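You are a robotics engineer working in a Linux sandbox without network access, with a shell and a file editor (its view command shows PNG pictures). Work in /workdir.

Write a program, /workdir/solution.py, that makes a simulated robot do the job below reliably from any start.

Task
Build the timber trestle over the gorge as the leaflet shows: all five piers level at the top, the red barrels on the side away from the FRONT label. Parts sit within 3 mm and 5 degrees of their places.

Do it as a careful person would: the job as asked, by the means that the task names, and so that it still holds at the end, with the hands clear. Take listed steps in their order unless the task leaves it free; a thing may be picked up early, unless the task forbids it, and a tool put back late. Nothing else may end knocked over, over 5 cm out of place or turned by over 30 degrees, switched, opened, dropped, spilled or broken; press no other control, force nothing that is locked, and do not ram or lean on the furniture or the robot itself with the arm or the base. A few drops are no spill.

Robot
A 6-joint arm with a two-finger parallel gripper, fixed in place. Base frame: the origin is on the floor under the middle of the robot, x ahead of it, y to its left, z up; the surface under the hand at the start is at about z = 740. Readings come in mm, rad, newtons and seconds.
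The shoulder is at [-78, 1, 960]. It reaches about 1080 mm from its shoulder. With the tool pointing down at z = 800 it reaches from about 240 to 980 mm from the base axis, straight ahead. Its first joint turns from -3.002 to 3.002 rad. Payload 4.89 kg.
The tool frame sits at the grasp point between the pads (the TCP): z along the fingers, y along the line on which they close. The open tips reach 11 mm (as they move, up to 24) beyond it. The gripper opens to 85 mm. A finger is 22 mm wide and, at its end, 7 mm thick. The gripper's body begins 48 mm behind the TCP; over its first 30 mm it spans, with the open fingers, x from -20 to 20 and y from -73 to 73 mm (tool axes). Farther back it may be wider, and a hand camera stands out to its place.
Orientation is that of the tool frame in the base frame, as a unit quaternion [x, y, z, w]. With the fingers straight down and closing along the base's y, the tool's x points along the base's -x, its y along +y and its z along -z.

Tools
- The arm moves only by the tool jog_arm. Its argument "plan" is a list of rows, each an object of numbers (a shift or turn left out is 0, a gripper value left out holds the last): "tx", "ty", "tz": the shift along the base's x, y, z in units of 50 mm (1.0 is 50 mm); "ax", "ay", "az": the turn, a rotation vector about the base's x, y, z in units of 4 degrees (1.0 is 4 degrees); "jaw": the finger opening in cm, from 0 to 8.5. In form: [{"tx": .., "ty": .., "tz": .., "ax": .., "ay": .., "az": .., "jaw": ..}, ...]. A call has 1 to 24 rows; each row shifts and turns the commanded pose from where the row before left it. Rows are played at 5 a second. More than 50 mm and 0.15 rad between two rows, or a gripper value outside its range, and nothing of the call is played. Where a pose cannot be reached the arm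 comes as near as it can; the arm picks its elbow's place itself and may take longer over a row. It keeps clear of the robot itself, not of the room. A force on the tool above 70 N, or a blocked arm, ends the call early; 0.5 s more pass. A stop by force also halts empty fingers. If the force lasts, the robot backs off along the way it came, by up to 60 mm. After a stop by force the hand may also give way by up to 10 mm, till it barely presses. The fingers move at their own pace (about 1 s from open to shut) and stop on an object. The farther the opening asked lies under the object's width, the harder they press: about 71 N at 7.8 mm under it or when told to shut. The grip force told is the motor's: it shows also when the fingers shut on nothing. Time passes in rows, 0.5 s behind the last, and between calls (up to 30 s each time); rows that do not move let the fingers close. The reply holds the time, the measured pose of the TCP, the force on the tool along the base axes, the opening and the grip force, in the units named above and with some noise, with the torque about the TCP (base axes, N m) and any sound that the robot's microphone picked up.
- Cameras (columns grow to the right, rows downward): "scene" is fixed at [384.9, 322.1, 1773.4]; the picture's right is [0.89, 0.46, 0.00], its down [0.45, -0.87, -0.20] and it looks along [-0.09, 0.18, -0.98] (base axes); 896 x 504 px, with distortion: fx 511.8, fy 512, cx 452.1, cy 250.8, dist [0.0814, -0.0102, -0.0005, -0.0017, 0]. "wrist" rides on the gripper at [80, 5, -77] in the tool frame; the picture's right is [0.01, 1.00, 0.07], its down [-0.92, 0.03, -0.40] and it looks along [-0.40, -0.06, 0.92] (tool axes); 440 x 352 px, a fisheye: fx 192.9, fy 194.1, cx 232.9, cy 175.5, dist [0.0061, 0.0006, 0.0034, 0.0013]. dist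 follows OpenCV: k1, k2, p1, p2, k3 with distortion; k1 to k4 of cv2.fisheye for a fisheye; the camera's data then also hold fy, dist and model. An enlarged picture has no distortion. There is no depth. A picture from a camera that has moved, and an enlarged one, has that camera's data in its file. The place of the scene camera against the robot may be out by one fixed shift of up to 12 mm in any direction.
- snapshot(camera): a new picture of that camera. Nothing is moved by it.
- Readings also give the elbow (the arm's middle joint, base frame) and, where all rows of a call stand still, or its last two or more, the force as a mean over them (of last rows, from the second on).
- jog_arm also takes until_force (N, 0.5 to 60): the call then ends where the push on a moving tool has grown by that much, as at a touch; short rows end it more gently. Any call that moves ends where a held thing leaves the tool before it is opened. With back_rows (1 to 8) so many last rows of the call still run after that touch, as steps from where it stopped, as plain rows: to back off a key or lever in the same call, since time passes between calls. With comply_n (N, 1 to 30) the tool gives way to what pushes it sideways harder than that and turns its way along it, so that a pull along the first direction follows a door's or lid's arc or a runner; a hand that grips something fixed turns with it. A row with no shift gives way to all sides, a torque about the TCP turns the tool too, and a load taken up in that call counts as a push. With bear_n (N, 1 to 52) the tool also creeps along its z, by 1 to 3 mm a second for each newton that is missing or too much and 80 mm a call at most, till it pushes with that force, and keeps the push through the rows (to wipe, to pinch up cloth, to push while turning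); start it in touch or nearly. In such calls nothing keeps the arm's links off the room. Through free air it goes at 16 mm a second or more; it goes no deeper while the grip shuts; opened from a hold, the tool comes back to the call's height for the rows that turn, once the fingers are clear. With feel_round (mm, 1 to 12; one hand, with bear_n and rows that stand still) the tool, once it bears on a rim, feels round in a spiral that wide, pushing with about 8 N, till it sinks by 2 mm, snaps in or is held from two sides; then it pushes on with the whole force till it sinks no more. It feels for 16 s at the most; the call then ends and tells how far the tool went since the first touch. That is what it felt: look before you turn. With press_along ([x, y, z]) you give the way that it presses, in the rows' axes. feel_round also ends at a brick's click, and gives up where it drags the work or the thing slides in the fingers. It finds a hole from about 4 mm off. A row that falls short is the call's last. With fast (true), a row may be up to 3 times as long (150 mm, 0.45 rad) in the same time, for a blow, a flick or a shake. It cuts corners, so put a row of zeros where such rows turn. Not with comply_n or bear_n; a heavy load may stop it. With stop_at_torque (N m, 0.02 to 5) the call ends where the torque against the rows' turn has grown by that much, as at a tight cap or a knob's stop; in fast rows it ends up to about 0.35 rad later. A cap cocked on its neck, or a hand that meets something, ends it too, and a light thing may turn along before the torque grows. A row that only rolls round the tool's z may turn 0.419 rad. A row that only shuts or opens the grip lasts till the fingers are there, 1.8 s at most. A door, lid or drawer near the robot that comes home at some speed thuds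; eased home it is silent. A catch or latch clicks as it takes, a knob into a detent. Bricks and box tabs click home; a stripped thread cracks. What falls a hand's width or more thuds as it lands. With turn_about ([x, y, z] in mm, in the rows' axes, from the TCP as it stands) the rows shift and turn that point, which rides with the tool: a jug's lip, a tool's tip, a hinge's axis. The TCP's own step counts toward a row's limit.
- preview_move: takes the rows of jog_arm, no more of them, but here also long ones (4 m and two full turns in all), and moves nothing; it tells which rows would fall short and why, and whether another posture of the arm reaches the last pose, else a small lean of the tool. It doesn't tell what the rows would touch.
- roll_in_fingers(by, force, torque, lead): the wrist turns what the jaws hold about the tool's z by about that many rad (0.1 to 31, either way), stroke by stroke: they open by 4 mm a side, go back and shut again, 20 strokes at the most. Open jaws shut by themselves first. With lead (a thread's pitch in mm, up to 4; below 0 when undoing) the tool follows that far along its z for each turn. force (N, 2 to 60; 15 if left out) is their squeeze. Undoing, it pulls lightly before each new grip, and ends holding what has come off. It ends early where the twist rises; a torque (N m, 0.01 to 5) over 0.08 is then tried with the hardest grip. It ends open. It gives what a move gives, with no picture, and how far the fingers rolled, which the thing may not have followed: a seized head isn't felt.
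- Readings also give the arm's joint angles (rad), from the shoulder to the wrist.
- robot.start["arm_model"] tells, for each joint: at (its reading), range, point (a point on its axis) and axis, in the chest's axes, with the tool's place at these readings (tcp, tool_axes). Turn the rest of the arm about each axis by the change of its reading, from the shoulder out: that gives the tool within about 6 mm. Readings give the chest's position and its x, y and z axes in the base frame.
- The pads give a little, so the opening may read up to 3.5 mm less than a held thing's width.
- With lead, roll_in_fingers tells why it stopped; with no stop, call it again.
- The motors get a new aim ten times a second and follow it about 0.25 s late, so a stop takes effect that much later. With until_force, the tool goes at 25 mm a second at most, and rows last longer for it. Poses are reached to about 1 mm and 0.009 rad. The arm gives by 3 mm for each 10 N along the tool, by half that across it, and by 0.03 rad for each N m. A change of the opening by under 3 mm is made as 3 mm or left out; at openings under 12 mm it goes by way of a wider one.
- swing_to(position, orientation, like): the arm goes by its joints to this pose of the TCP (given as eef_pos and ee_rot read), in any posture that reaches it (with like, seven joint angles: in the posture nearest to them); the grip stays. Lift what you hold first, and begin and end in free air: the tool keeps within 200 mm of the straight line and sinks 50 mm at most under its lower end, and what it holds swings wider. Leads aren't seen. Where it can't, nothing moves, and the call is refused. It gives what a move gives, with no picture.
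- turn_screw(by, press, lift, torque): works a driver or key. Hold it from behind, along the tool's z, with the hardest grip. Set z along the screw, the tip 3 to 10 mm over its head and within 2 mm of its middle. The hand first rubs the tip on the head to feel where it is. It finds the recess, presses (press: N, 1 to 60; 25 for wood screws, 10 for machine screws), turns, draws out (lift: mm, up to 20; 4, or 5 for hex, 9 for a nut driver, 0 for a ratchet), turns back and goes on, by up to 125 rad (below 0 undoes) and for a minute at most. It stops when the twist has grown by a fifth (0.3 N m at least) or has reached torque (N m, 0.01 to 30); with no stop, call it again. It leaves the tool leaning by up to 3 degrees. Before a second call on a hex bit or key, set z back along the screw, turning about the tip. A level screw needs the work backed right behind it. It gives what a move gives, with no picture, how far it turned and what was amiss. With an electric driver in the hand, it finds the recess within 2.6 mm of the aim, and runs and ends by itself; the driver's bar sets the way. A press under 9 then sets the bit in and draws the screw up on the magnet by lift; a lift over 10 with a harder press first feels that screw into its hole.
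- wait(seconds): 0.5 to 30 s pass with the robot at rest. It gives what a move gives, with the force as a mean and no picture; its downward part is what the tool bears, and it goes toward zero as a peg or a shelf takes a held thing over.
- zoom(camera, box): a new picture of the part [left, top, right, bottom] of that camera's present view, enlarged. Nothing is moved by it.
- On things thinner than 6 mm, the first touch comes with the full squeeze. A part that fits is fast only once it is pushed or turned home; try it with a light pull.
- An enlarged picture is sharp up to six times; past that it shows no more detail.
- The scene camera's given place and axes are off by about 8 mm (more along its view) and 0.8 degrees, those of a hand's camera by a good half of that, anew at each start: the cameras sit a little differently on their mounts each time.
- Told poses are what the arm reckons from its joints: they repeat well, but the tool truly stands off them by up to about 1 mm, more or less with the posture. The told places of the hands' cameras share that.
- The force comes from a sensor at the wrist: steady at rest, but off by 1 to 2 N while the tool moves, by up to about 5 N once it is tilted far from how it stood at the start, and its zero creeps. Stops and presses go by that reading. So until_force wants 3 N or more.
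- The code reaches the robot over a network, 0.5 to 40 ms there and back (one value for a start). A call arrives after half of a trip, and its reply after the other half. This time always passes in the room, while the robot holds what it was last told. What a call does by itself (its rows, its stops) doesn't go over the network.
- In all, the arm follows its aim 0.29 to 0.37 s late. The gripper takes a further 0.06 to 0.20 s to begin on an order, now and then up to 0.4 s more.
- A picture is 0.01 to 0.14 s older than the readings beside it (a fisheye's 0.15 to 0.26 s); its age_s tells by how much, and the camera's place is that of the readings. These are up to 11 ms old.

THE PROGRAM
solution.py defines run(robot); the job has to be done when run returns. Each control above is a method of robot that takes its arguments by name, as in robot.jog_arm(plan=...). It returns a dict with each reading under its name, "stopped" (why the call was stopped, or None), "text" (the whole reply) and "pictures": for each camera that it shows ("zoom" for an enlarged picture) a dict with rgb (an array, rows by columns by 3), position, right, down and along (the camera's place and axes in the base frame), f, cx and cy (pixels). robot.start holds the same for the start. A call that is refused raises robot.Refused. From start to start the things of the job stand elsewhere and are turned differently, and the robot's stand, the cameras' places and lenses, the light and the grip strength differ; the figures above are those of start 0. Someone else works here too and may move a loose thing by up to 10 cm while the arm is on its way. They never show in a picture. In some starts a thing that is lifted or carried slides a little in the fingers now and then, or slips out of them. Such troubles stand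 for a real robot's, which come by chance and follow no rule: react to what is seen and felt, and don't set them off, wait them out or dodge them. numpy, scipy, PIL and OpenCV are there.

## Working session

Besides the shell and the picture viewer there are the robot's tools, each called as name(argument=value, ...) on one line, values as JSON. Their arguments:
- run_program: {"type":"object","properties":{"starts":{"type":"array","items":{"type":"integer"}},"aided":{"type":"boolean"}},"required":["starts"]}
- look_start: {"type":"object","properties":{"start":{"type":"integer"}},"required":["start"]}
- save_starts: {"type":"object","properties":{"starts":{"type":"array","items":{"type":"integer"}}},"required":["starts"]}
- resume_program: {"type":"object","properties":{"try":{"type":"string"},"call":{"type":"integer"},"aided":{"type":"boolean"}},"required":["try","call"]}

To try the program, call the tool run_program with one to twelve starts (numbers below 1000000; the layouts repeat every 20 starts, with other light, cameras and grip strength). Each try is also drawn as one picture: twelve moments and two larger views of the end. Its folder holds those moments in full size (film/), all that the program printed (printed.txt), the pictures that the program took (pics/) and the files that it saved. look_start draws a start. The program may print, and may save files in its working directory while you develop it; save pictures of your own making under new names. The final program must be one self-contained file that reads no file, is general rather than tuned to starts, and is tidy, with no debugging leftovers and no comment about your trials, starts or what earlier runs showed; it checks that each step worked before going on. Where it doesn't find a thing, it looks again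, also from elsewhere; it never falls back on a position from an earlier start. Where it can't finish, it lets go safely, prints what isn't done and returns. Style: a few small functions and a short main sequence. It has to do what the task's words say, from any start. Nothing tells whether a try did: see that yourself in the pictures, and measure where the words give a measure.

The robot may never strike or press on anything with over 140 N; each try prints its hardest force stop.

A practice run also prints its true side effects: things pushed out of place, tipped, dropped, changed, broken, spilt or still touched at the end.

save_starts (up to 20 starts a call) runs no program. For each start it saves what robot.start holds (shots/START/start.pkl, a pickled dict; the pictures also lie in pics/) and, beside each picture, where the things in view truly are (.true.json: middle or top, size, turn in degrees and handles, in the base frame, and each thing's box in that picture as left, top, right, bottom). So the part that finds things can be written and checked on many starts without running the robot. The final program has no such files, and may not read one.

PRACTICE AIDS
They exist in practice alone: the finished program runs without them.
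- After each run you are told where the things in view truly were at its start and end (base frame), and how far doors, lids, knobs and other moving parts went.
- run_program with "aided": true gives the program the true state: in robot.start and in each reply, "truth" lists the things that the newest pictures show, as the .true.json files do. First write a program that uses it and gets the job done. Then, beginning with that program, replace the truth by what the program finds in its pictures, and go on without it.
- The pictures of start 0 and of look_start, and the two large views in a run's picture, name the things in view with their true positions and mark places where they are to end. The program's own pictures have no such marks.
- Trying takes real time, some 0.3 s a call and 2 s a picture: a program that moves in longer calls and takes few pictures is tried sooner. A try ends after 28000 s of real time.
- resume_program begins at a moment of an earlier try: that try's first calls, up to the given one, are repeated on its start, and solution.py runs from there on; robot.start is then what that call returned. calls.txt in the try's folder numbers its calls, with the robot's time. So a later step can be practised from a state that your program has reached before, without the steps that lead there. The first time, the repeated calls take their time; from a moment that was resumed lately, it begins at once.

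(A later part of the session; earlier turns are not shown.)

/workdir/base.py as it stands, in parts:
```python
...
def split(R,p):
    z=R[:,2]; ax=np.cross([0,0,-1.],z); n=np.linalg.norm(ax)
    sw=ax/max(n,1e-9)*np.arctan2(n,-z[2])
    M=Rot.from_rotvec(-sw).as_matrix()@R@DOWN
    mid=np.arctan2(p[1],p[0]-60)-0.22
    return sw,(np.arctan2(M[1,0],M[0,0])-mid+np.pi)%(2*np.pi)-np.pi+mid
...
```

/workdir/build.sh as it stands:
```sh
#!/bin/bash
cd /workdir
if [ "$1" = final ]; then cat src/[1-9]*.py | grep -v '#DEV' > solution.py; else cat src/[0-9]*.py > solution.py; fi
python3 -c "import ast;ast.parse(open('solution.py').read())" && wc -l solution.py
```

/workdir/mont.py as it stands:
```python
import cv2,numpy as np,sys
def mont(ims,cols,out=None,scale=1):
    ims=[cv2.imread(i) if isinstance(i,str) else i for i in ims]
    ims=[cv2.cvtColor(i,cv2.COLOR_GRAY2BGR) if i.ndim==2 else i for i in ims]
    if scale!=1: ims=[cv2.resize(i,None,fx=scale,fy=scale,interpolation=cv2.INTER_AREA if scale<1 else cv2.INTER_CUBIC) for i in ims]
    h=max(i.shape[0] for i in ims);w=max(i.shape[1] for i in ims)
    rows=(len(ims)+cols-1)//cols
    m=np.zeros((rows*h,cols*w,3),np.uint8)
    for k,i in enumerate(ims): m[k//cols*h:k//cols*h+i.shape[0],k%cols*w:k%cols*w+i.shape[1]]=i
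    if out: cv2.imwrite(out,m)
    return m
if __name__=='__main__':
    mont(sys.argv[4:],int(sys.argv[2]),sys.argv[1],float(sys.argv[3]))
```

```bash
cd /workdir && cat src/3_arm.py src/5_site.py
```

```text
# ---------------------------------------------------------------- the arm

class Trouble(Exception):
    """A step did not work out."""


SHOULDER = np.array([60., 0., 960.])
UPPER_ARM, FOREARM, SIDE_OFFSET, WRIST_LINK, HAND_LENGTH = 425, 392, 134, 100, 242


def wrist_joints(tool):
    """The places of the wrist's joints from the hand inward, and the heading of the arm's first joint."""
    hand = tool[:3, 3] - HAND_LENGTH * tool[:3, 2]
    x, y, _ = hand - SHOULDER
    heading = np.arctan2(y, x) - np.arcsin(min(SIDE_OFFSET / np.hypot(x, y), 1))
    side = np.array([-np.sin(heading), np.cos(heading), 0])
    middle = hand - WRIST_LINK * unit(np.cross(tool[:3, 2], side))
    return np.array([hand, middle, middle - SIDE_OFFSET * side]), np.degrees(heading)


def posture(tool):
    """The tool's lean from straight down (a rotation vector), its yaw within the wrist's range, and
    what is left of the wrist's range (degrees) and of the arm's stretch (mm)."""
    lean = unit(np.array([tool[1, 2], -tool[0, 2], 0])) * tilt_of(tool @ DOWN)
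    (hand, middle, forearm), heading = wrist_joints(tool)
    roll = np.degrees(np.arctan2((middle - hand) @ tool[:3, 1], (middle - hand) @ tool[:3, 0]))
    yaw = heading + roll + (yaw_of(turn(*-lean) @ tool @ DOWN) - heading - roll + 180) % 360 - 180
    span = np.array([norm((forearm - SHOULDER)[:2]), (forearm - SHOULDER)[2]])
    least_pitch = np.radians(max(.375 * heading - 41.5, -14.5))    # farther back, the elbow meets the robot's body
    elbow = UPPER_ARM * np.array([np.sin(least_pitch), np.cos(least_pitch)])
    stretch = min(UPPER_ARM + FOREARM - 8 - norm(span), span[0] - 130, norm(span - elbow) - FOREARM)
    return lean, yaw, 168 - abs(roll), stretch


def reachable(tool):
    return min(posture(tool)[2:]) > 0


def upright(tool):
    """The pose with the fingers straight down, if it leans much."""
    lean, yaw = posture(tool)[:2]
    heading = wrist_joints(shift(*tool[:3, 3]) @ DOWN)[1]
    return tool if norm(lean) < 20 else shift(*tool[:3, 3]) @ turn(z=np.clip(yaw, heading - 160, heading + 160)) @ DOWN


def path(start, end, step=35., swing=7.):
    """Poses along a straight line from start to end that turn the way the wrist can."""
    (lean0, yaw0), (lean1, yaw1) = posture(start)[:2], posture(end)[:2]
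    way = end[:3, 3] - start[:3, 3]
    count = int(max(norm(way) / step, (abs(yaw1 - yaw0) + norm(lean1 - lean0)) / swing)) + 1
    return [shift(*start[:3, 3] + t * way) @ turn(*lean0 + t * (lean1 - lean0)) @ turn(z=yaw0 + t * (yaw1 - yaw0)) @ DOWN
            for t in np.linspace(0, 1, count + 1)]


def within_reach(tool):
    """The pose, moved level towards the middle of the arm's range until the arm gets there."""
    outward = tool[:2, 3] - SHOULDER[:2]
    step = 10 * unit(outward) * np.sign(550 - norm(outward))
    poses = (shift(*k * step) @ tool for k in range(45))
    return next((pose for pose in poses if posture(pose)[3] > 8), tool)


class Arm:
    """Moves the tool to poses and takes pictures. `aim` is the commanded pose."""

    def __init__(self, robot):
        self.robot, self.reading = robot, robot.start
        self.calls = 0  #DEV
        self.aim, self.lens, self.trim = self.tool, robot.start['pictures']['wrist'], np.eye(4)
        self.first_view = View(self.lens)
        self.mount = inv(self.tool) @ self.first_view.told

    @property
    def tool(self):
        return shift(*self.reading['eef_pos']) @ turn(*Rotation.from_quat(self.reading['ee_rot']).as_rotvec(degrees=True))

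    @property
    def opening(self):
        return self.reading['gripper_width']

    @property
    def loaded(self):
        return self.reading['finger_force'] > 5 and self.opening > 4

    def call(self, control, **arguments):
        self.calls += 1  #DEV
        try:
            return getattr(self.robot, control)(**arguments)
        except self.robot.Refused as refusal:
            raise Trouble(f'the robot refused: {refusal}') from refusal

    def play(self, rows, goal, **options):
        """Plays rows that lead to the goal; gives why the arm stopped short, or None."""
        stop = None
        while rows and not stop:
            self.reading, rows = self.call('jog_arm', plan=rows[:24], **options), rows[24:]
            stop = self.reading['stopped']
        if not stop and norm((self.tool - goal)[:3, 3]) > 2 and not options:
            e = norm((self.tool - goal)[:3, 3]); why = [l for l in self.reading['text'].split('\n') if 'out of reach' in l]  #DEV
            self.reading = self.call('wait', seconds=.7)
            print('  settle %.1f -> %.1f' % (e, norm((self.tool - goal)[:3, 3])), why)  #DEV
        if not stop and norm((self.tool - goal)[:3, 3]) > 8:
            stop = 'the arm fell short'
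        self.aim = self.tool if stop else goal
        return stop

    def move(self, *goals, step=35., **options):
        poses = [self.aim]
        for goal in goals:
            tightest = min(path(poses[-1], goal)[1:], key=lambda pose: posture(pose)[3])
            for stage in [within_reach(tightest)] * int(posture(tightest)[3] < -4) + [goal]:
                if not np.allclose(poses[-1], stage):
                    poses += path(poses[-1], stage, step)[1:]
        steps = [np.r_[(b - a)[:3, 3] / 50, turn_of(b @ inv(a)) / 4] for a, b in zip(poses, poses[1:] + poses[-1:])]
        rows = [dict(zip(('tx', 'ty', 'tz', 'ax', 'ay', 'az'), row.tolist())) for row in steps]
        return self.play(rows, goals[-1], **options)

    def go(self, *goals, **options):
        """A move that has to arrive."""
        if stop := self.move(*goals, **options):
            raise Trouble(stop)

    def home_in(self, goal):
        """Goes to a pose and, while the play in the joints leaves the tool off it, makes up for half of that."""
        self.go(goal, step=5.)
        for _ in range(5):
            if norm((self.tool - goal)[:3, 3] * (1, 1, .4)) > .5 or norm(turn_of(self.tool @ inv(goal))) > .5:
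                self.aim = (goal + self.tool) / 2
                self.go(goal)

    def holds(self, width):
        return self.loaded and -3.8 < self.opening - width < 1.3

    def jaws(self, opening):
        self.play([{'jaw': float(np.clip(opening, 0, 85)) / 10}, {'tx': 0}, {'tx': 0}], self.aim)

    def grip(self, width, enough):
        """Shuts lightly on a thing of this width, and then hard unless the force is enough already."""
        self.jaws(width - 2.8)
        if self.reading['finger_force'] < enough:
            self.jaws(width - 6.5)

    def would_see(self, tool, points, screens):
        """Which points the hand camera would see closely from a tool pose."""
        view = copy(self.first_view)
        view.told, view.screens = tool @ self.mount, [(hand_screen(round(self.opening)), tool)]
        return view.sees(points, screens, norm(points - view.eye, axis=1) < 235)

    def zoom(self, low, high):
        """A picture of the directions between two points of the plane 1 ahead of the camera."""
        lens, wanted = self.lens, np.array([low, high])
        focal, centre, asked = np.array([lens['f'], lens['fy']]), np.array([lens['cx'], lens['cy']]), wanted
        for _ in range(8):
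            angles = unit(asked) * np.arctan(norm(asked, axis=1, keepdims=True))
            corners = grid(*angles.T)
            corners = unit(corners) * np.tan(np.minimum(norm(corners, axis=1, keepdims=True), 1.3))
            asked = asked + .6 * (wanted - (corners.min(0), corners.max(0)))
        size = np.array(lens['rgb'].shape[1::-1])
        pixels = np.clip(angles * focal + centre, [[0], [20]], [size - 20, size])
        picture = self.call('zoom', camera='wrist', box=pixels.ravel().tolist())['pictures']['zoom']
        v = View(picture, self.trim, [(hand_screen(round(self.opening)), self.tool)]); v.opening = round(self.opening); return v  #DEV
        return View(picture, self.trim, [(hand_screen(round(self.opening)), self.tool)])

    def look(self, points, span=.8, margin=.08):
        """Pictures that cover the points, each at most `span` wide on the plane 1 ahead."""
        local = apply(inv(self.tool @ self.mount @ self.trim), points)
        spots = local[:, :2] / np.maximum(local[:, 2:], 1)
        spots = spots[norm(spots / (1.25, 1.1), axis=1) < 1]
        if not len(spots):
            return []
        low, extent = spots.min(0), np.ptp(spots, axis=0) + 1e-6
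        cells = ((spots - low) / extent * np.ceil(extent / span)).astype(int)
        groups = [spots[(cells == cell).all(1)] for cell in np.unique(cells, axis=0)]
        return [self.zoom(group.min(0) - margin, group.max(0) + margin)
                for group in groups if len(group) > .04 * len(spots)]


# ---------------------------------------------------------------- the parts and their places

@dataclass(eq=False)
class Grip:
    point: tuple
    axis: np.ndarray         # along which the fingers close
    cost: float
    reach: float = np.inf    # they take only what lies this near the point along the axis
    square: bool = True      # the pads lie flat, so the part does not turn as they shut


@dataclass(eq=False)
class Kind:
    name: str
    solid: Solid
    least: float           # the share of its edges that has to show
    depth: float = 0.      # how far it goes into its seat
    grips: tuple = ()
    layer: int = 0         # parts of a higher layer cover it
    symmetry: int = 1      # about its z
    topples: tuple = ()    # rotation vectors of the other ways in which it can lie
    flips: tuple = ()      # rotation vectors after which it looks much the same
    clues: tuple = ()      # these give votes for or against its lying the way up that it seems to
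    mimics: tuple = ()     # shifts after which it looks much the same
    teeter: float = 0.     # let go when rolled by so many degrees, it still falls back
    force: float = 100.    # enough to hold it, in N
    redness: float = -1.   # the least log(red / green) of its faces
    hue_play: float = .11  # how far the light shifts its tint
    tint = None            # known once it has been seen closely

    def __post_init__(self):
        self.twins = [turn(z=360 * k / self.symmetry) for k in range(self.symmetry)]
        self.rests = [turn(*rest) for rest in ((), *self.topples)]
        self.rolls_unseen = (90,) in self.flips

    def has_colour(self, tints):
        return (tints[..., 0] > self.redness) & (self.tint is None or norm(tints - self.tint, axis=-1) < self.hue_play)

    def near_colour(self, view, size=13):
        return cv2.dilate(cv2.medianBlur(self.has_colour(view.tints).astype(np.uint8), 3), np.ones((size, size)))

    def sifted(self, view):
        """The view with only those edges left that have its colour beside them."""
        view = copy(view)
        view.tensor = view.tensor * self.near_colour(view, 7)[..., None]
        return view

    def lying(self, rest):
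        """The pose in which it lies that way on z = 0, with its middle over the origin."""
        pose = rest @ shift(*-self.solid.middle)
        return shift(z=-apply(pose, self.solid.corners)[:, 2].min()) @ pose


@dataclass(eq=False)
class Part:
    kind: Kind
    pose: np.ndarray
    score: float = 0.

    @property
    def body(self):
        return self.kind.solid, self.pose

    @property
    def middle(self):
        return apply(self.pose, self.kind.solid.middle)

    @property
    def points(self):
        return apply(self.pose, self.kind.solid.points)

    @property
    def flesh(self):
        """Points a little under its faces."""
        at, normals = self.kind.solid.skin.transpose(1, 0, 2)
        return apply(self.pose, at - 2 * normals)

    def turned(self, *vector):
        """The part turned about its middle and its own axes, with its lowest point as high as before."""
        middle = shift(*self.kind.solid.middle)
        part = Part(self.kind, self.pose @ middle @ turn(*vector) @ inv(middle))
        return Part(self.kind, shift(z=self.points[:, 2].min() - part.points[:, 2].min()) @ part.pose)

    def rolled(self, angle):
        """The part rolled about its own x on what it lies on."""
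        way = np.cross(self.pose[:3, 0], Z) * np.radians(angle) * np.ptp(self.points[:, 2]) / 2
        return Part(self.kind, shift(*way) @ self.turned(angle).pose)

    def tints(self, views, screens=()):
        """The colours that the pictures show on its faces."""
        at, normals = apply(self.pose, self.kind.solid.skin[:, 0]), self.kind.solid.skin[:, 1] @ self.pose[:3, :3].T
        tints = [np.zeros((1, 2))]
        for view in views:
            if (seen := view.sees(at, screens, (unit(view.eye - at) * normals).sum(1) > .3)).any():
                tints.append(sample(view.tints, view.project(at[None, seen]))[0])
        return np.vstack(tints)

    def colour_share(self, views, screens=()):
        return self.kind.has_colour(self.tints(views, screens)).mean()

    def overlaps(self, other):
        inside, corners = apply(inv(other.pose), self.flesh), other.kind.solid.corners
        return ((inside > corners.min(0) - 1) & (inside < corners.max(0) + 1)).all(1).mean() > .25

    def miss(self, place):
        """How far it is from a place, in mm and in degrees."""
        angle = min(norm(turn_of(inv(place.pose @ twin) @ self.pose)) for twin in self.kind.twins)
        if self.kind.symmetry > 2:
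            angle = tilt_of(inv(place.pose) @ self.pose)
        return np.array([norm(self.middle - place.middle), angle])


def strip_along(part, view, screens, y, z, half):
    """The brightness of a strip along a face or a corner of a stringer, in 1 x 0.1 mm cells, as far as it is well seen."""
    middle, extent = part.kind.solid.middle, np.ptp(part.kind.solid.corners, axis=0) / 2
    line = apply(part.pose, middle + extent * grid(np.arange(-1, 1, 1 / extent[0]), (y,), (z,)))
    facing = all(side * way > .3 for side, way in zip((y, z), unit((apply(inv(part.pose), view.eye) - middle)[1:])) if side)
    across = np.arange(-half, half, .1)[:, None] * unit(np.cross(line[0] - view.eye, part.pose[:3, 0]))
    line = line[view.sees(line, screens, facing & (norm(line - view.eye, axis=1) < 240))]
    return sample(view.rgb, view.project(line[:, None] + across)).mean(2) if len(line) > 45 else None


def bevel_clues(part, view, screens):
    """A stringer's lower corners are bevelled: they show two lines where the upper ones show one."""
    for y, z in product((-1, 1), (-1, 1)):
        if (strip := strip_along(part, view, screens, y, z, 3.5)) is not None:
            steps = abs(np.diff(np.sqrt(strip.mean(0))))
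            first = steps[20:50].argmax() + 20
            second = steps[abs(abs(np.arange(len(steps)) - first) - 16.5) < 3].max()
            yield z * max(1 - second / (.12 * steps[first]), -1)


def bolt_clues(part, view, screens):
    """A stringer has small dark bolt heads on its sides only."""
    y, z = max(((1, 0), (-1, 0), (0, 1), (0, -1)), key=part.pose[2, 1:3].dot)
    if (strip := strip_along(part, view, screens, y, z, 2.5)) is not None:
< truncated lines 316-337 >
... y in (-30, 0, 30) for z in (top - 3.5, 5)],
             *[Grip((0, y, top / 2), Z, 9) for y in (-23, 0, 23)],
             *[Grip((x, y, z), Y, 12, 19, False) for x in (-1.5, 1.5) for y in (-26, 26) for z in range(25, top - 20, 5)]]
    grips += [Grip((0, 0, top - 3.5), Y, 5)] if plain else [Grip((x, PIN_Y, top + 1.5), Y, abs(x), 15) for x in (-9, -7.5, 7.5, 9)]
    return scaled_kind(scale, f'{name} pier', pier_shape(rank), .27, 9, grips,
                       symmetry=1 + plain, topples=[(0, 90), (0, -90)][plain:])


def abutment_kind(scale):
    grips = [Grip((0, 0, 17), Y, 0), *[Grip((0, y, 17), X, 1 + abs(y) / 8) for y in (-16, 0, 16)],
             *[Grip((-6, y, 24), Z, 8) for y in (-16, 16)]]
    return scaled_kind(scale, 'abutment', abutment_shape(), .38, 6.3, grips,
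                       topples=[(0, 90), (0, -90), (90,), (-90,)], hue_play=.2)


def stringer_kind(scale):
    grips = [Grip((x, y, z), apply(turn(roll + slant), Y), abs(abs(x) - 84) / 20 + abs(slant) / 4, square=not slant)
             for x in range(-140, 141, 56) for slant in (0, -15, 15, -24, 24)
             for roll, y, z in ((0, 0, 9.5), (90, -2.5, 6), (180, 0, 2.5), (270, 2.5, 6))]
    rolls = [(90,), (180,), (270,)]
    return scaled_kind(scale, 'stringer', stringer_shape(), .47, 16.5, grips, layer=1, symmetry=2, topples=rolls, flips=rolls,
                       mimics=[shift(*side * way) for side in (-1, 1) for way in (5 * X, 10 * X, 3 * Y, 3 * Z)],
                       clues=[bevel_clues, bolt_clues], teeter=21, hue_play=.18)


def deck_kind(scale):
    grips = [grip for x in range(-60, 61, 20) for grip in
             (Grip((x, 0, 9.5), Y, abs(x) / 20), *[Grip((x, y, 13.4), Y, 8 + abs(x) / 10, 8) for y in (-22, 22)])]
    return scaled_kind(scale, 'deck', deck_shape(), .45, 7, grips, layer=2, symmetry=2,
                       mimics=[shift(scale * k * 84 / 9) for k in (-1, -.5, .5, 1)], hue_play=.15)


def barrel_kind(scale):
    grips = [Grip((0, 0, z), apply(turn(z=yaw), X), abs(z - 10.5)) for yaw in (0, -20, 20) for z in (7.5, 10.5, 13)]
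    grips += [Grip((0, y, 9.5), apply(turn(y=slant), X), 8 + y, square=False) for y in (0, 2) for slant in np.arange(1, 8) * 22.5]
    return scaled_kind(scale, 'barrel', barrel_shape(), .5, 6.7, grips, layer=2, symmetry=18,
                       topples=[(90,)], flips=[(180,)], clues=[hole_clues], teeter=20, force=11, redness=.45, hue_play=.7)


def leaflet_steps(scale):
    """The kind of part and its pose in the kit's frame for each step, in the leaflet's order."""
    def place(x, y, z, yaw=0):
        return shift(x * scale, y * scale, z * scale) @ turn(z=yaw)

    def pier(rank):
        return pier_kind(scale, rank), place(SOCKET_X[rank], 0, CAP_Z - pier_height(rank))

    abutment, stringer, deck, barrel = abutment_kind(scale), stringer_kind(scale), deck_kind(scale), barrel_kind(scale)
    return [pier(4), (abutment, place(-KEY_X, 0, BANK_Z)), (abutment, place(KEY_X, 0, BANK_Z, 180)),
            pier(2), pier(3), pier(0), pier(1),
            *[(stringer, place(0, y, CAP_Z)) for y in (16, -16)],
            *[(deck, place(x, 0, CAP_Z + 7)) for x in (-87.2, 87.2)],
            *[(barrel, place(SOCKET_X[rank], PIN_Y, CAP_Z + 3)) for rank in (2, 3)]]


CARRIERS = {11: 3, 12: 4}    # the barrels' steps, and those of the piers that they stand on


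def best_of(parts):
    return max(parts, key=lambda part: part.score)


def by_score(parts):
    return sorted(parts, key=lambda part: -part.score)


def distinct(parts):
    """The parts by falling score, without those that overlap a better one."""
    kept = []
    for part in by_score(parts):
        if not any(part.overlaps(better) for better in kept):
            kept.append(part)
    return kept


UNMOVED = (1, 1, .7, .5, 1, 1), (1.5, 1, .5)    # the spread and blurs for a part that should be where it was


class Site:
    """What is known of the table: the board, the gorge, its places, the parts in them and the loose parts."""

    def __init__(self, kit, scale):
        self.kit, self.scale, self.loose, self.built, self.surveys = kit, scale, [], {}, 0
        self.failures = []     # the tool poses at which a grasp did not work
        self.doubted = []      # the close matches that were too weak
        self.laid_out = []     # the parts as they were first found
        self.left_at = None    # where a part last left the fingers
        self.gorge = Part(Kind('gorge', Solid(*gorge_shape(), scale), .32), kit)
        self.holders, self.board = Solid(*holders_shape(), scale), Solid([BOARD], scale=scale)
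        self.table = scale * BOARD[:, 2].min()
        self.places = [Part(kind, kit @ pose) for kind, pose in leaflet_steps(scale)]
        self.carriers = {self.places[k]: (self.places[j], inv(self.places[j].pose) @ self.places[k].pose)
                         for k, j in CARRIERS.items()}

    @contextmanager
    def trying(self, tool):
        try:
            yield
        except Trouble:
            self.failures.append(tool)
            raise

    def parts(self):
        return [*self.loose, *self.built.values()]

    def bodies(self, *without):
        return [(self.holders, self.kit), *(part.body for part in (self.gorge, *self.parts()) if part not in without)]

    def top_layer(self):
        """The filled places that nothing is built on, with their parts."""
        top = max((place.kind.layer for place in self.built), default=0)
        return {place: part for place, part in self.built.items() if place.kind.layer == top}

    def loosen(self, part):
        self.built = {place: other for place, other in self.built.items() if other is not part}
        self.loose = [other for other in self.loose if other is not part] + [part]

    def empty(self):
        return [place for k, place in enumerate(self.places) if place not in self.built and k in OPT.get('only', range(13))]  #DEV
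        return [place for place in self.places if place not in self.built]

    def missing(self):
        return Counter(place.kind for place in self.places) - Counter(part.kind for part in self.parts())

    def surely_upright(self, part):
        """Whether a part stands as it was laid out, or in one of its places."""
        return tilt_of(part.pose) < 30 and any(other.kind is part.kind and (part.miss(other) < 4).all()
                                               for other in (*self.laid_out, *self.places))

    def match(self, part, views, spread=(4, 4, 2, 3, 3, 5), blurs=(3, 2, 1.2, .7, .5), axes=np.eye(4), start=None):
        start = part.pose if start is None else start
        return Part(part.kind, *fit(part.kind.solid, start, views, spread, blurs, self.bodies(part), axes))

    def measure(self, part, views, spread, axes=np.eye(4), start=None):
        """A close match. Strong edges nearby can draw a wide search off, so narrow ones go first."""
        blurs = (2.5, 1.5, 1, .6, .4, .3, .3)
        matches = [self.match(part, views, spread, blurs[first:], axes, start) for first in (4, 2, 0)]
        return max(matches, key=lambda match: match.score - .015 * matches.index(match))

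    def doubts(self, match, within):
        return sum(other.kind is match.kind and (match.miss(other) < within).all() for other in self.doubted)

    def convinces(self, match):
        """Whether a close match is good enough. In poor light it is weak, but keeps coming up in the same pose."""
        return match.score > match.kind.least + .06 * (1 - min(self.doubts(match, 1.5), 2))

    def clash(self, part, match):
        """The share of a part that would lie inside other things if a match of it were right."""
        return np.any([solid.contains(apply(inv(pose), match.flesh)) for solid, pose in self.bodies(part)], 0).mean()

    def among_mimics(self, part, seen, views, blurs):
        """A match of a part, or a better one in a pose that looks much the same."""
        if not part.kind.mimics:
            return seen
        sifted, spread = [part.kind.sifted(view) for view in views], (2, 2, 1, 1, 1, 1)
        for _ in range(3):
            same, *others = (self.match(part, sifted, spread, blurs, start=seen.pose @ mimic)
                             for mimic in (shift(), *part.kind.mimics))
            print('  mimics', *('%.2f' % (other.score - 4 * self.clash(part, other)) for other in (same, *others))) if part in self.loose else 0  #DEV
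            best = max(same, *others, key=lambda match: match.score + .01 * (match is same) - 4 * self.clash(part, match))
            if best is same or best.miss(same)[0] < 1:
                break
            seen = self.match(part, views, spread, blurs, start=best.pose)
        return seen

    def follow_gorge(self, pose):
        """The gorge stands loose: it takes its places and what is built along."""
        moved = pose @ inv(self.gorge.pose)
        for part in (self.gorge, *self.places, *self.built.values()):
            part.pose = moved @ part.pose

    def settled(self, part):
        """The part as it comes to rest on the board and the table."""
        points, middle = part.points[part.points[:, 2] < part.middle[2]], part.middle
        on_board = self.board.contains(apply(inv(self.kit), points) * (1, 1, 0) - Z)
        gaps, lever = points[:, 2] - self.kit[2, 3] - self.table * ~on_board, points - middle
        outer = ConvexHull(np.c_[lever[:, :2], gaps], qhull_options='QJ').vertices
        rise, *tip = linprog([1, 0, 0], np.c_[-np.ones(len(outer)), -lever[outer, 1], lever[outer, 0]], gaps[outer],
                             bounds=[(None, None), (-.2, .2), (-.2, .2)]).x
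        return Part(part.kind, shift(*middle + rise * Z) @ turn(*np.degrees(tip)) @ shift(*-middle) @ part.pose)

    def is_propped(self, part):
        return (self.settled(part).miss(part) > (4, 8)).any()

    def at_rest(self, part, seen, views):
        """A close match of a part, laid flat on the board or the table if it fits about as well so."""
        if self.is_propped(seen):
            return seen
        resting = self.measure(part, views, (2, 2, 1, .1, .1, 2), start=self.settled(seen).pose)
        return resting if resting.score > seen.score - .05 else seen

    def right_way_up(self, part, views):
        """The match of a part or of one of its flips that fits best and has the most clues for it."""
        ways = []
        for start in (part.turned(*flip).pose for flip in ((), *part.kind.flips)):
            way = self.at_rest(part, self.measure(part, views, (3, 3, 2, 4, 2, 3), start, start), views)
            votes = [vote for clue, view in product(part.kind.clues, views) for vote in clue(way, view, self.bodies(part))]
            print('   t%.0f %.2f %+.1f/%d' % (tilt_of(way.pose), way.score, sum(votes), len(votes)), end='')  #DEV
            ways.append(replace(way, score=way.score + .04 * sum(votes) + .02 * way.pose[2, 2]))
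        return best_of(ways)

    def guesses(self, kind, views):
        """Parts of this kind that might explain the edges in pictures taken from one place."""
        x = apply(inv(self.kit), views[0].eye)[0]
        edges, found = EdgeMap([views], self.kit, (x - 340, -340), (x + 340, 180), 2.,
                               lambda view: view.unhidden(self.bodies()) * kind.near_colour(view)), []
        for rest in kind.rests[:1] if kind.rolls_unseen else kind.rests:
            yaws = 0, 360 / (kind.symmetry if rest is kind.rests[0] else 1)
            parts = [Part(kind, pose, score) for score, pose in edges.search(kind.solid, kind.lying(rest), yaws, 25)]
            found += distinct(part for part in parts if part.colour_share(views) > .35)
        for part in by_score(found)[:4]:
            sight = (part.middle - views[0].eye) / (part.middle - views[0].eye)[2]
            yield from (Part(kind, shift(*drop * sight) @ part.pose) for drop in (0, self.table))
            yield self.settled(Part(kind, shift(*self.table / 3 * sight) @ part.pose))

    def polished(self, part, stations):
        """A rough match slid along its length to where it fits best. It scores less if it does not rest
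        on the board or the table, or is not seen whole from two places."""
        views = sum(stations, [])
        slid = [self.match(Part(part.kind, part.pose @ shift(x)), views) for x in range(-27, 28, 9)]
        free = self.among_mimics(part, best_of(slid), views, (2, 1.2, .7, .5))
        resting = best_of(self.match(self.settled(free.turned(*flip)), views, (2, 2, .5, .3, .3, 1), (1.5, 1, .5))
                          for flip in [(), (90,)][:1 + part.kind.rolls_unseen])
        part = resting if resting.score > .8 * free.score else Part(part.kind, free.pose, .8 * free.score)
        sightings = sum(np.any([view.frames(part.points) for view in station], 0) for station in stations)
        return Part(part.kind, part.pose, part.score * np.minimum(sightings / 2, 1).mean())

    def has_room(self, part):
        return part.points[:, 2].min() > self.kit[2, 3] + self.table - 6 and not any(map(part.overlaps, self.parts()))

    def accept(self, parts, views, margin=0., colour=.45):
        """Adds the best of these matches to the loose parts, as far as they are wanted and likely."""
        for part in sorted(parts, key=lambda part: .06 * self.doubts(part, 12) - part.score):
            wanted = part.kind in self.missing() and part.score > part.kind.least + margin
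            if wanted and self.has_room(part) and part.colour_share(views, self.bodies()) > colour:
                self.loose.append(part)

    def check_built(self, views):
        """Empties the places of the top layer whose parts are no longer seen in them."""
        for place, part in self.top_layer().items():
            seen = self.match(part, views, *UNMOVED)
            if seen.score < .9 * part.kind.least or seen.miss(place)[0] > 2.8:
                print('  unbuilt', part.kind.name, seen.score, seen.miss(place))  #DEV
                del self.built[place]

    def recall(self, views):
        """Looks for the parts where they last were, in the empty places and, for piers, in the holders.
        Gives the matches."""
        empty = self.empty()
        empty = [place for place in self.places if place not in self.built]  #DEV
        held = [Part(place.kind, self.kit @ shift(x * self.scale) @ turn(z=yaw))
                for place in empty if 'pier' in place.kind.name for x in HOLDER_X for yaw in (0, 180)]
        known, self.loose = self.loose, []
        likely = [self.match(part, views, *UNMOVED) for part in known + empty + held]
        for part in likely[:len(known)]:
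            part.score *= 1.15
        self.accept(likely, views, .06)
        return likely

    def lying_parts(self, kind, stations):
        """Parts of this kind that might lie on the board or the table."""
        views = sum(stations, [])
        rough = distinct(self.match(guess, views) for station in stations for guess in self.guesses(kind, station))
        return [self.polished(part, stations) for part in rough[:6]]
```

```bash
cd /workdir && export OMP_NUM_THREADS=1 OPENBLAS_NUM_THREADS=1 && cat sn.py && cat dev.py && python3 sn.py 3 045_start84 58 60 65
```

```text
from dev import *
ims=[]
k=float(sys.argv[1]); run=None; al=False
for a in sys.argv[2:]:
    if a=='all': al=True; continue
    if '_' in a: run=a; continue
    V,site,part,D=load_note(run,int(a))
    for v in V:
        B=[(part.kind.solid,D['seen'])] if part else [p.body for p in site.parts()]
        if al and part: B+=[p.body for p in site.parts() if p is not part]
        im=draw(v,B,k); cv2.putText(im,a,(5,20),0,.7,(0,255,0),2); ims.append(im)
mont(ims,min(len(ims),int(2000/440/k)),'v/a.png')
import glob,pickle,json,time,sys
exec(''.join(open(f).read() for f in sorted(glob.glob('/workdir/src/[0-9]*.py'))))
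from mont import mont
def scene_view(n):
    s=pickle.load(open(f'shots/{n}/start.pkl','rb')); p=dict(s['pictures']['scene'])
    K=np.array([[p['f'],0,p['cx']-.5],[0,p['fy'],p['cy']-.5],[0,0,1]])
    p['rgb']=cv2.undistort(p['rgb'],K,p['dist'])
    return View(p), json.load(open(f'shots/{n}/pics/000_scene.true.json'))['things'], s
def true_kit(t):
    g=lambda k:np.array([x for x in t if x['name'].startswith(k+' ')][0]['centre'],float)
    a,b=g('tallest'),g('shortest'); s=norm((b-a)[:2])/550
    o=a+(b-a)*245/550
    return shift(o[0],o[1],a[2]-46.3*s)@turn(z=np.degrees(np.arctan2((b-a)[1],(b-a)[0]))),s
def unpack(ds,trim,opening=85):
    out=[]
    for d in ds:
        T=d['told']
        out.append(View(dict(rgb=d['rgb'],f=d['f'],cx=d['centre'][0]+.5,cy=d['centre'][1]+.5,right=T[:3,0],down=T[:3,1],along=T[:3,2],position=T[:3,3]),trim,[(hand_screen(d.get('opening',opening)),d['tool'])]))
    return out
def draw(view,items,k=1.5,gamma=.8,hand=False):
    im=cv2.resize(np.uint8(255*(view.rgb[:,:,::-1]/255)**gamma),None,fx=k,fy=k,interpolation=cv2.INTER_CUBIC)
    for i,(solid,pose) in enumerate(items):
        near=[apply(pose,solid.edges[view.outline(solid,pose,[x for j,x in enumerate(items) if j!=i]),0])]
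        for p in (view.project(near[0])+.5)*k-.5: cv2.circle(im,tuple((p*16).round().astype(int)),12,[(0,0,255),(255,0,255),(0,255,255),(255,255,0)][i%4],-1,cv2.LINE_AA,4)
    if hand:
        m=cv2.resize(view.unhidden([]),None,fx=k,fy=k)
        cv2.drawContours(im,cv2.findContours(1-m,cv2.RETR_LIST,1)[0],-1,(0,255,0),1)
    return im
def load(n):
    D=pickle.load(open(f'data/s{n}.pkl','rb'))
    trim=D['trim'].copy(); V=unpack(D['cal'],trim); S=unpack(D['views'],trim)
    P,s=fit(Solid(*gorge_shape(),step=4.),D['kit']@np.diag([D['scale']]*3+[1]),V+S,(5, 5, 5, .005, .005, 1, 1, 3, 3, 3, .4, .4, .4), (2,1.2, .7, .5))
    truth=[]
    for t in D['truth']:
        if 'centre' in t and not any(norm(np.subtract(t['centre'],u['centre']))<2 for u in truth): truth.append(t)
    return Site(shift(*P[:3,3])@turn(z=yaw_of(P)),norm(P[:3,0])),V,S,truth
def report(p,truth):
    nm=p.kind.name.split()
    c=[t for t in truth if all(w in t['name'].split() for w in nm)]
    t=min(c,key=lambda t:norm(p.middle-t['centre']))
    d=p.middle-t['centre']; tilt=np.degrees(np.arccos(np.clip(p.pose[2,2],-1,1)))
    per=360/len(p.kind.twins)
    dy=(np.degrees(np.arctan2(p.pose[1,0],p.pose[0,0]))-t['yaw']+per/2)%per-per/2
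    return '%.2f d=%.0f yaw%+.0f tilt %.0f/%d'%(p.score,norm(d),dy,tilt,t['tilt'])

def stocked(n):
    kit,scale,ps=pickle.load(open(f'data/p{n}.pkl','rb')); site=Site(kit,scale)
    K={p.kind.name:p.kind for p in site.places}
    site.loose=[Part(K[nm],pose) for nm,pose in ps]
    site.loose=[site.settled(p) if p.kind.name=='stringer' else p for p in site.loose]
    return site
SITES={}
def load_note(run,n):
    D=pickle.load(open(f'runs/{run}/n{n:03d}.pkl','rb')); st=D['state']
    if run not in SITES: SITES[run]=Site(st['kit'],st['scale'])
    site=SITES[run]; site.built={}; site.follow_gorge(st['gorge'])
    K={p.kind.name:p.kind for p in (*site.places,site.gorge)}
    site.loose=[Part(K[nm],p) for nm,p in st['loose']]
    site.built={site.places[i]:Part(site.places[i].kind,p) for i,p in st['built']}
    part=None
    if D['kind']:
        c=[p for p in (site.gorge,*site.parts()) if p.kind.name==D['kind']]
        part=min(c,key=lambda p:norm((p.pose-D['seen'])[:3,3])) if c else Part(K[D['kind']],D['seen'])
        if part is not site.gorge: part.pose=D['before']
    return unpack(D['views'],D['trim']),site,part,D
def notes(run,tag):
    import re
    return [int(m) for m in re.findall(r'\[(\d+)\] '+tag,open(f'runs/{run}/printed.txt').read())]
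def stations_of(V,D):
    it=iter(V); return [[next(it) for _ in range(k)] for k in D['sizes']]

def stock(site,st):
    likely=site.recall(sum(st,[]))
    for kind in sorted(site.missing(), key=lambda kind: -len(kind.solid.edges)):
        site.accept([part for part in likely if part.kind is kind] + site.lying_parts(kind, st),sum(st,[]))
def desc(site,p): return '%s %s t%.0f %.2f'%(p.kind.name,apply(inv(site.kit),p.middle).round().astype(int),tilt_of(p.pose),p.score)

def learn(run,upto):
    for n in notes(run,'inspect'):
        if n<upto:
            V,site,p,D=load_note(run,n); q=Part(p.kind,D['seen'])
            if p.kind.tint is None: p.kind.tint=np.median(q.tints(V,site.bodies(p)),0)
```

```bash
cd /workdir && ls -la v/a.png
```

```text
-rw-r--r-- 1 agent agent 3550208 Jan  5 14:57 v/a.png
```

View /workdir/v/a.png

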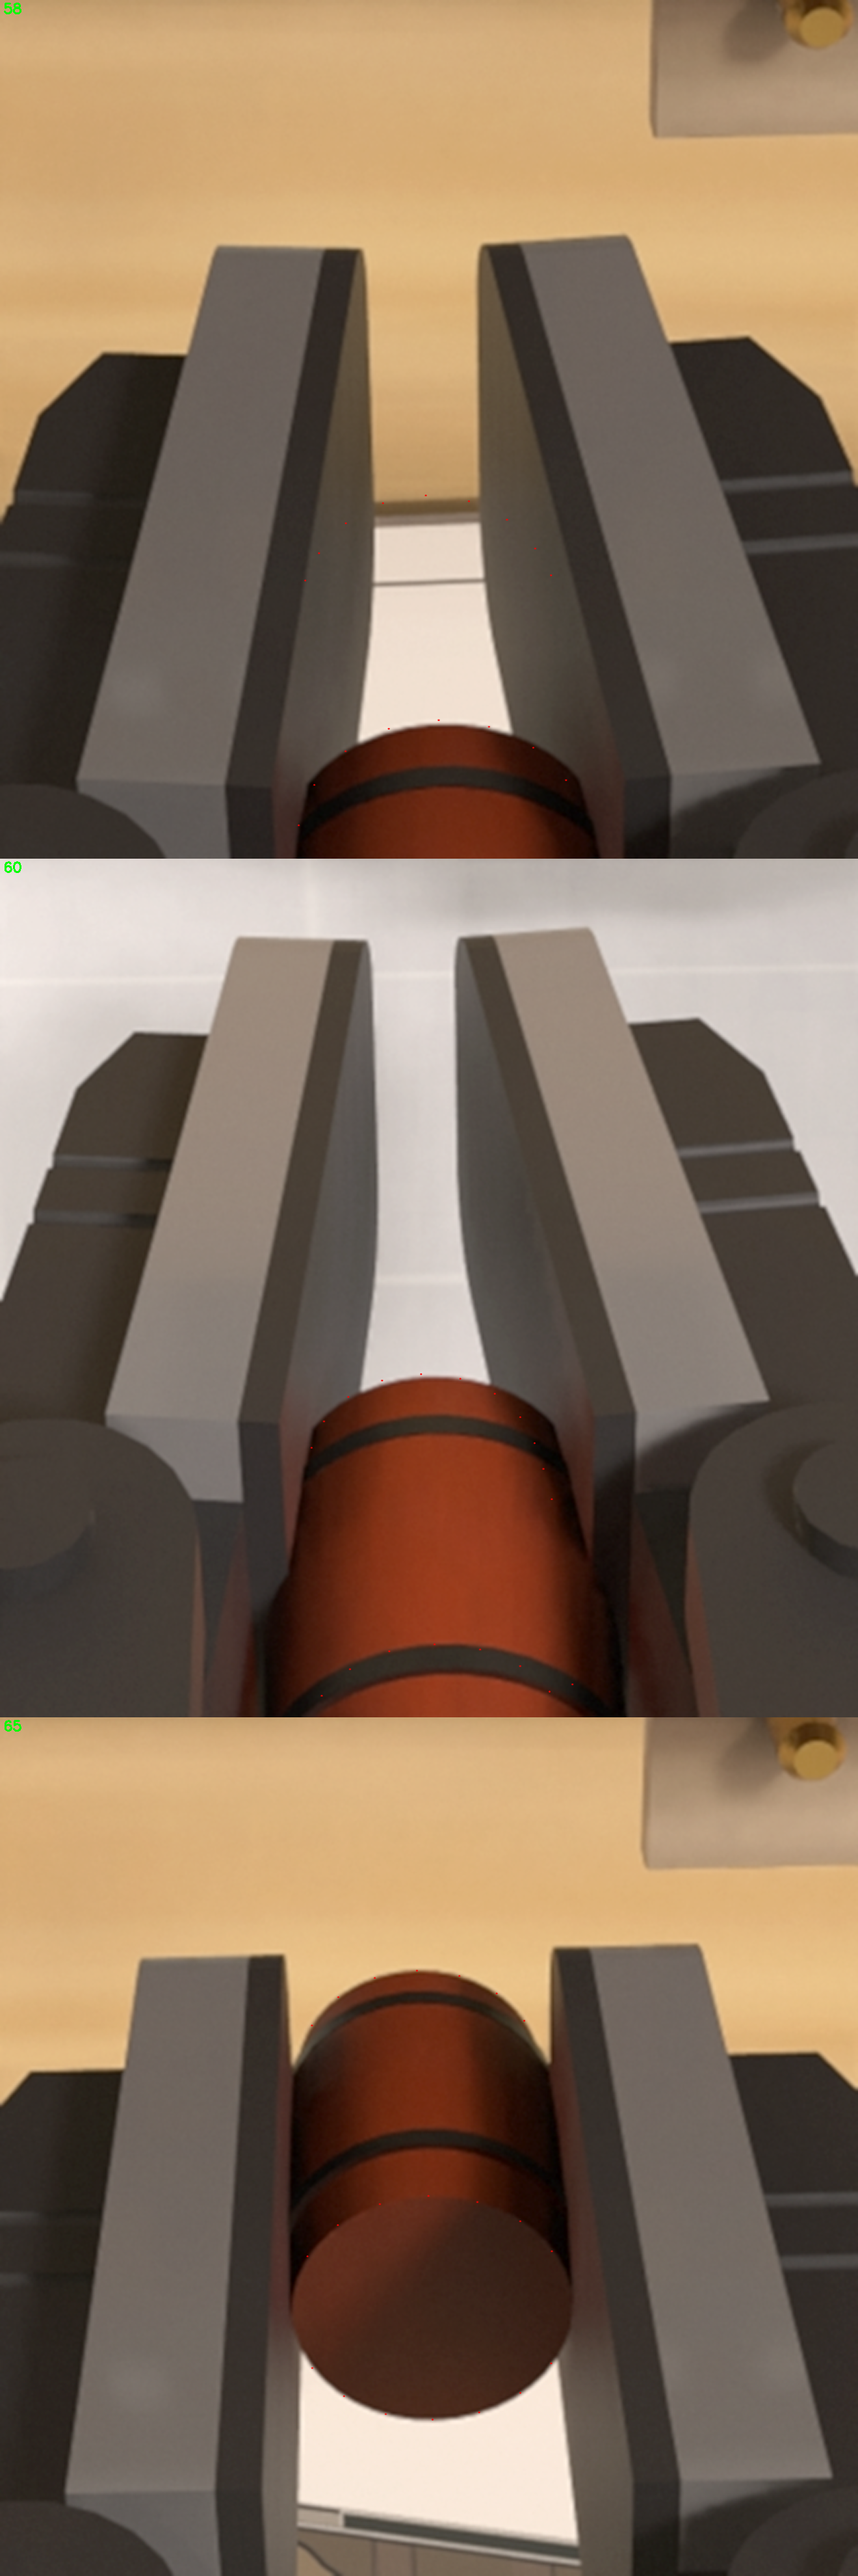

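```bash
cd /workdir && cp -r src src_045 && ./build.sh final && (python3 -m pyflakes solution.py 2>&1 | head) ; grep -n -E 'DEV|OPT|LOG|TROUBLES|note\(|dev_|time\b|pickle|open\(' solution.py | head; python3 - <<'E'
import ast,re,builtins
src=open('/workdir/solution.py').read(); t=ast.parse(src)
defs=[]
for n in ast.walk(t):
    if isinstance(n,(ast.FunctionDef,ast.ClassDef)): defs.append(n.name)
    if isinstance(n,(ast.Import,ast.ImportFrom)): defs+=[a.asname or a.name for a in n.names]
for n in t.body:
    if isinstance(n,ast.Assign):
        for x in ast.walk(n.targets[0]):
            if isinstance(x,ast.Name): defs.append(x.id)
for d in defs:
    if len(re.findall(r'\b'+re.escape(d)+r'\b',src))<2: print('unused',d)
import symtable
st=symtable.symtable(src,'s','exec'); top={s.get_name() for s in st.get_symbols() if s.is_assigned() or s.is_imported() or s.is_namespace()}
def walk(s):
    for y in s.get_symbols():
        if y.is_global() and y.get_name() not in top and not hasattr(builtins,y.get_name()): print('undefined',y.get_name(),s.get_name())
        if s.get_type()=='function' and y.is_local() and not y.is_referenced() and not y.get_name().startswith(('_','.')) and not any(y.get_name() in [z.get_name() for z in c.get_symbols()] for c in s.get_children()): print('unused local',y.get_name(),s.get_name())
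    for c in s.get_children(): walk(c)
walk(st)
print(max(len(l) for l in src.split('\n')))
E
```

```text
1700 solution.py
python3.13: No module named pyflakes
unused __post_init__
unused local scale __init__
unused local heights contains
unused local enter hides
unused local leave hides
unused local outline prism
unused local profile lathe
unused local x frame
unused local width frame
unused local length frame
unused local profile frame
unused local s frame
unused local xs lugs
unused local z lugs
unused local profile holders_shape
unused local screens fit
unused local margin look
unused local eye measure_gorge
unused local stringer leaflet_steps
unused local deck leaflet_steps
unused local barrel leaflet_steps
unused local top top_layer
unused local self measure
unused local part measure
unused local views measure
unused local spread measure
unused local axes measure
unused local start measure
unused local blurs measure
unused local match clash
unused local spot ledges
unused local height crossing
unused local arm vantage_points
unused local spots vantage_points
unused local screens vantage_points
unused local side vantage_points
unused local stop set_down
unused local corners tumbles
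unused local edges tumbled_parts
137
```

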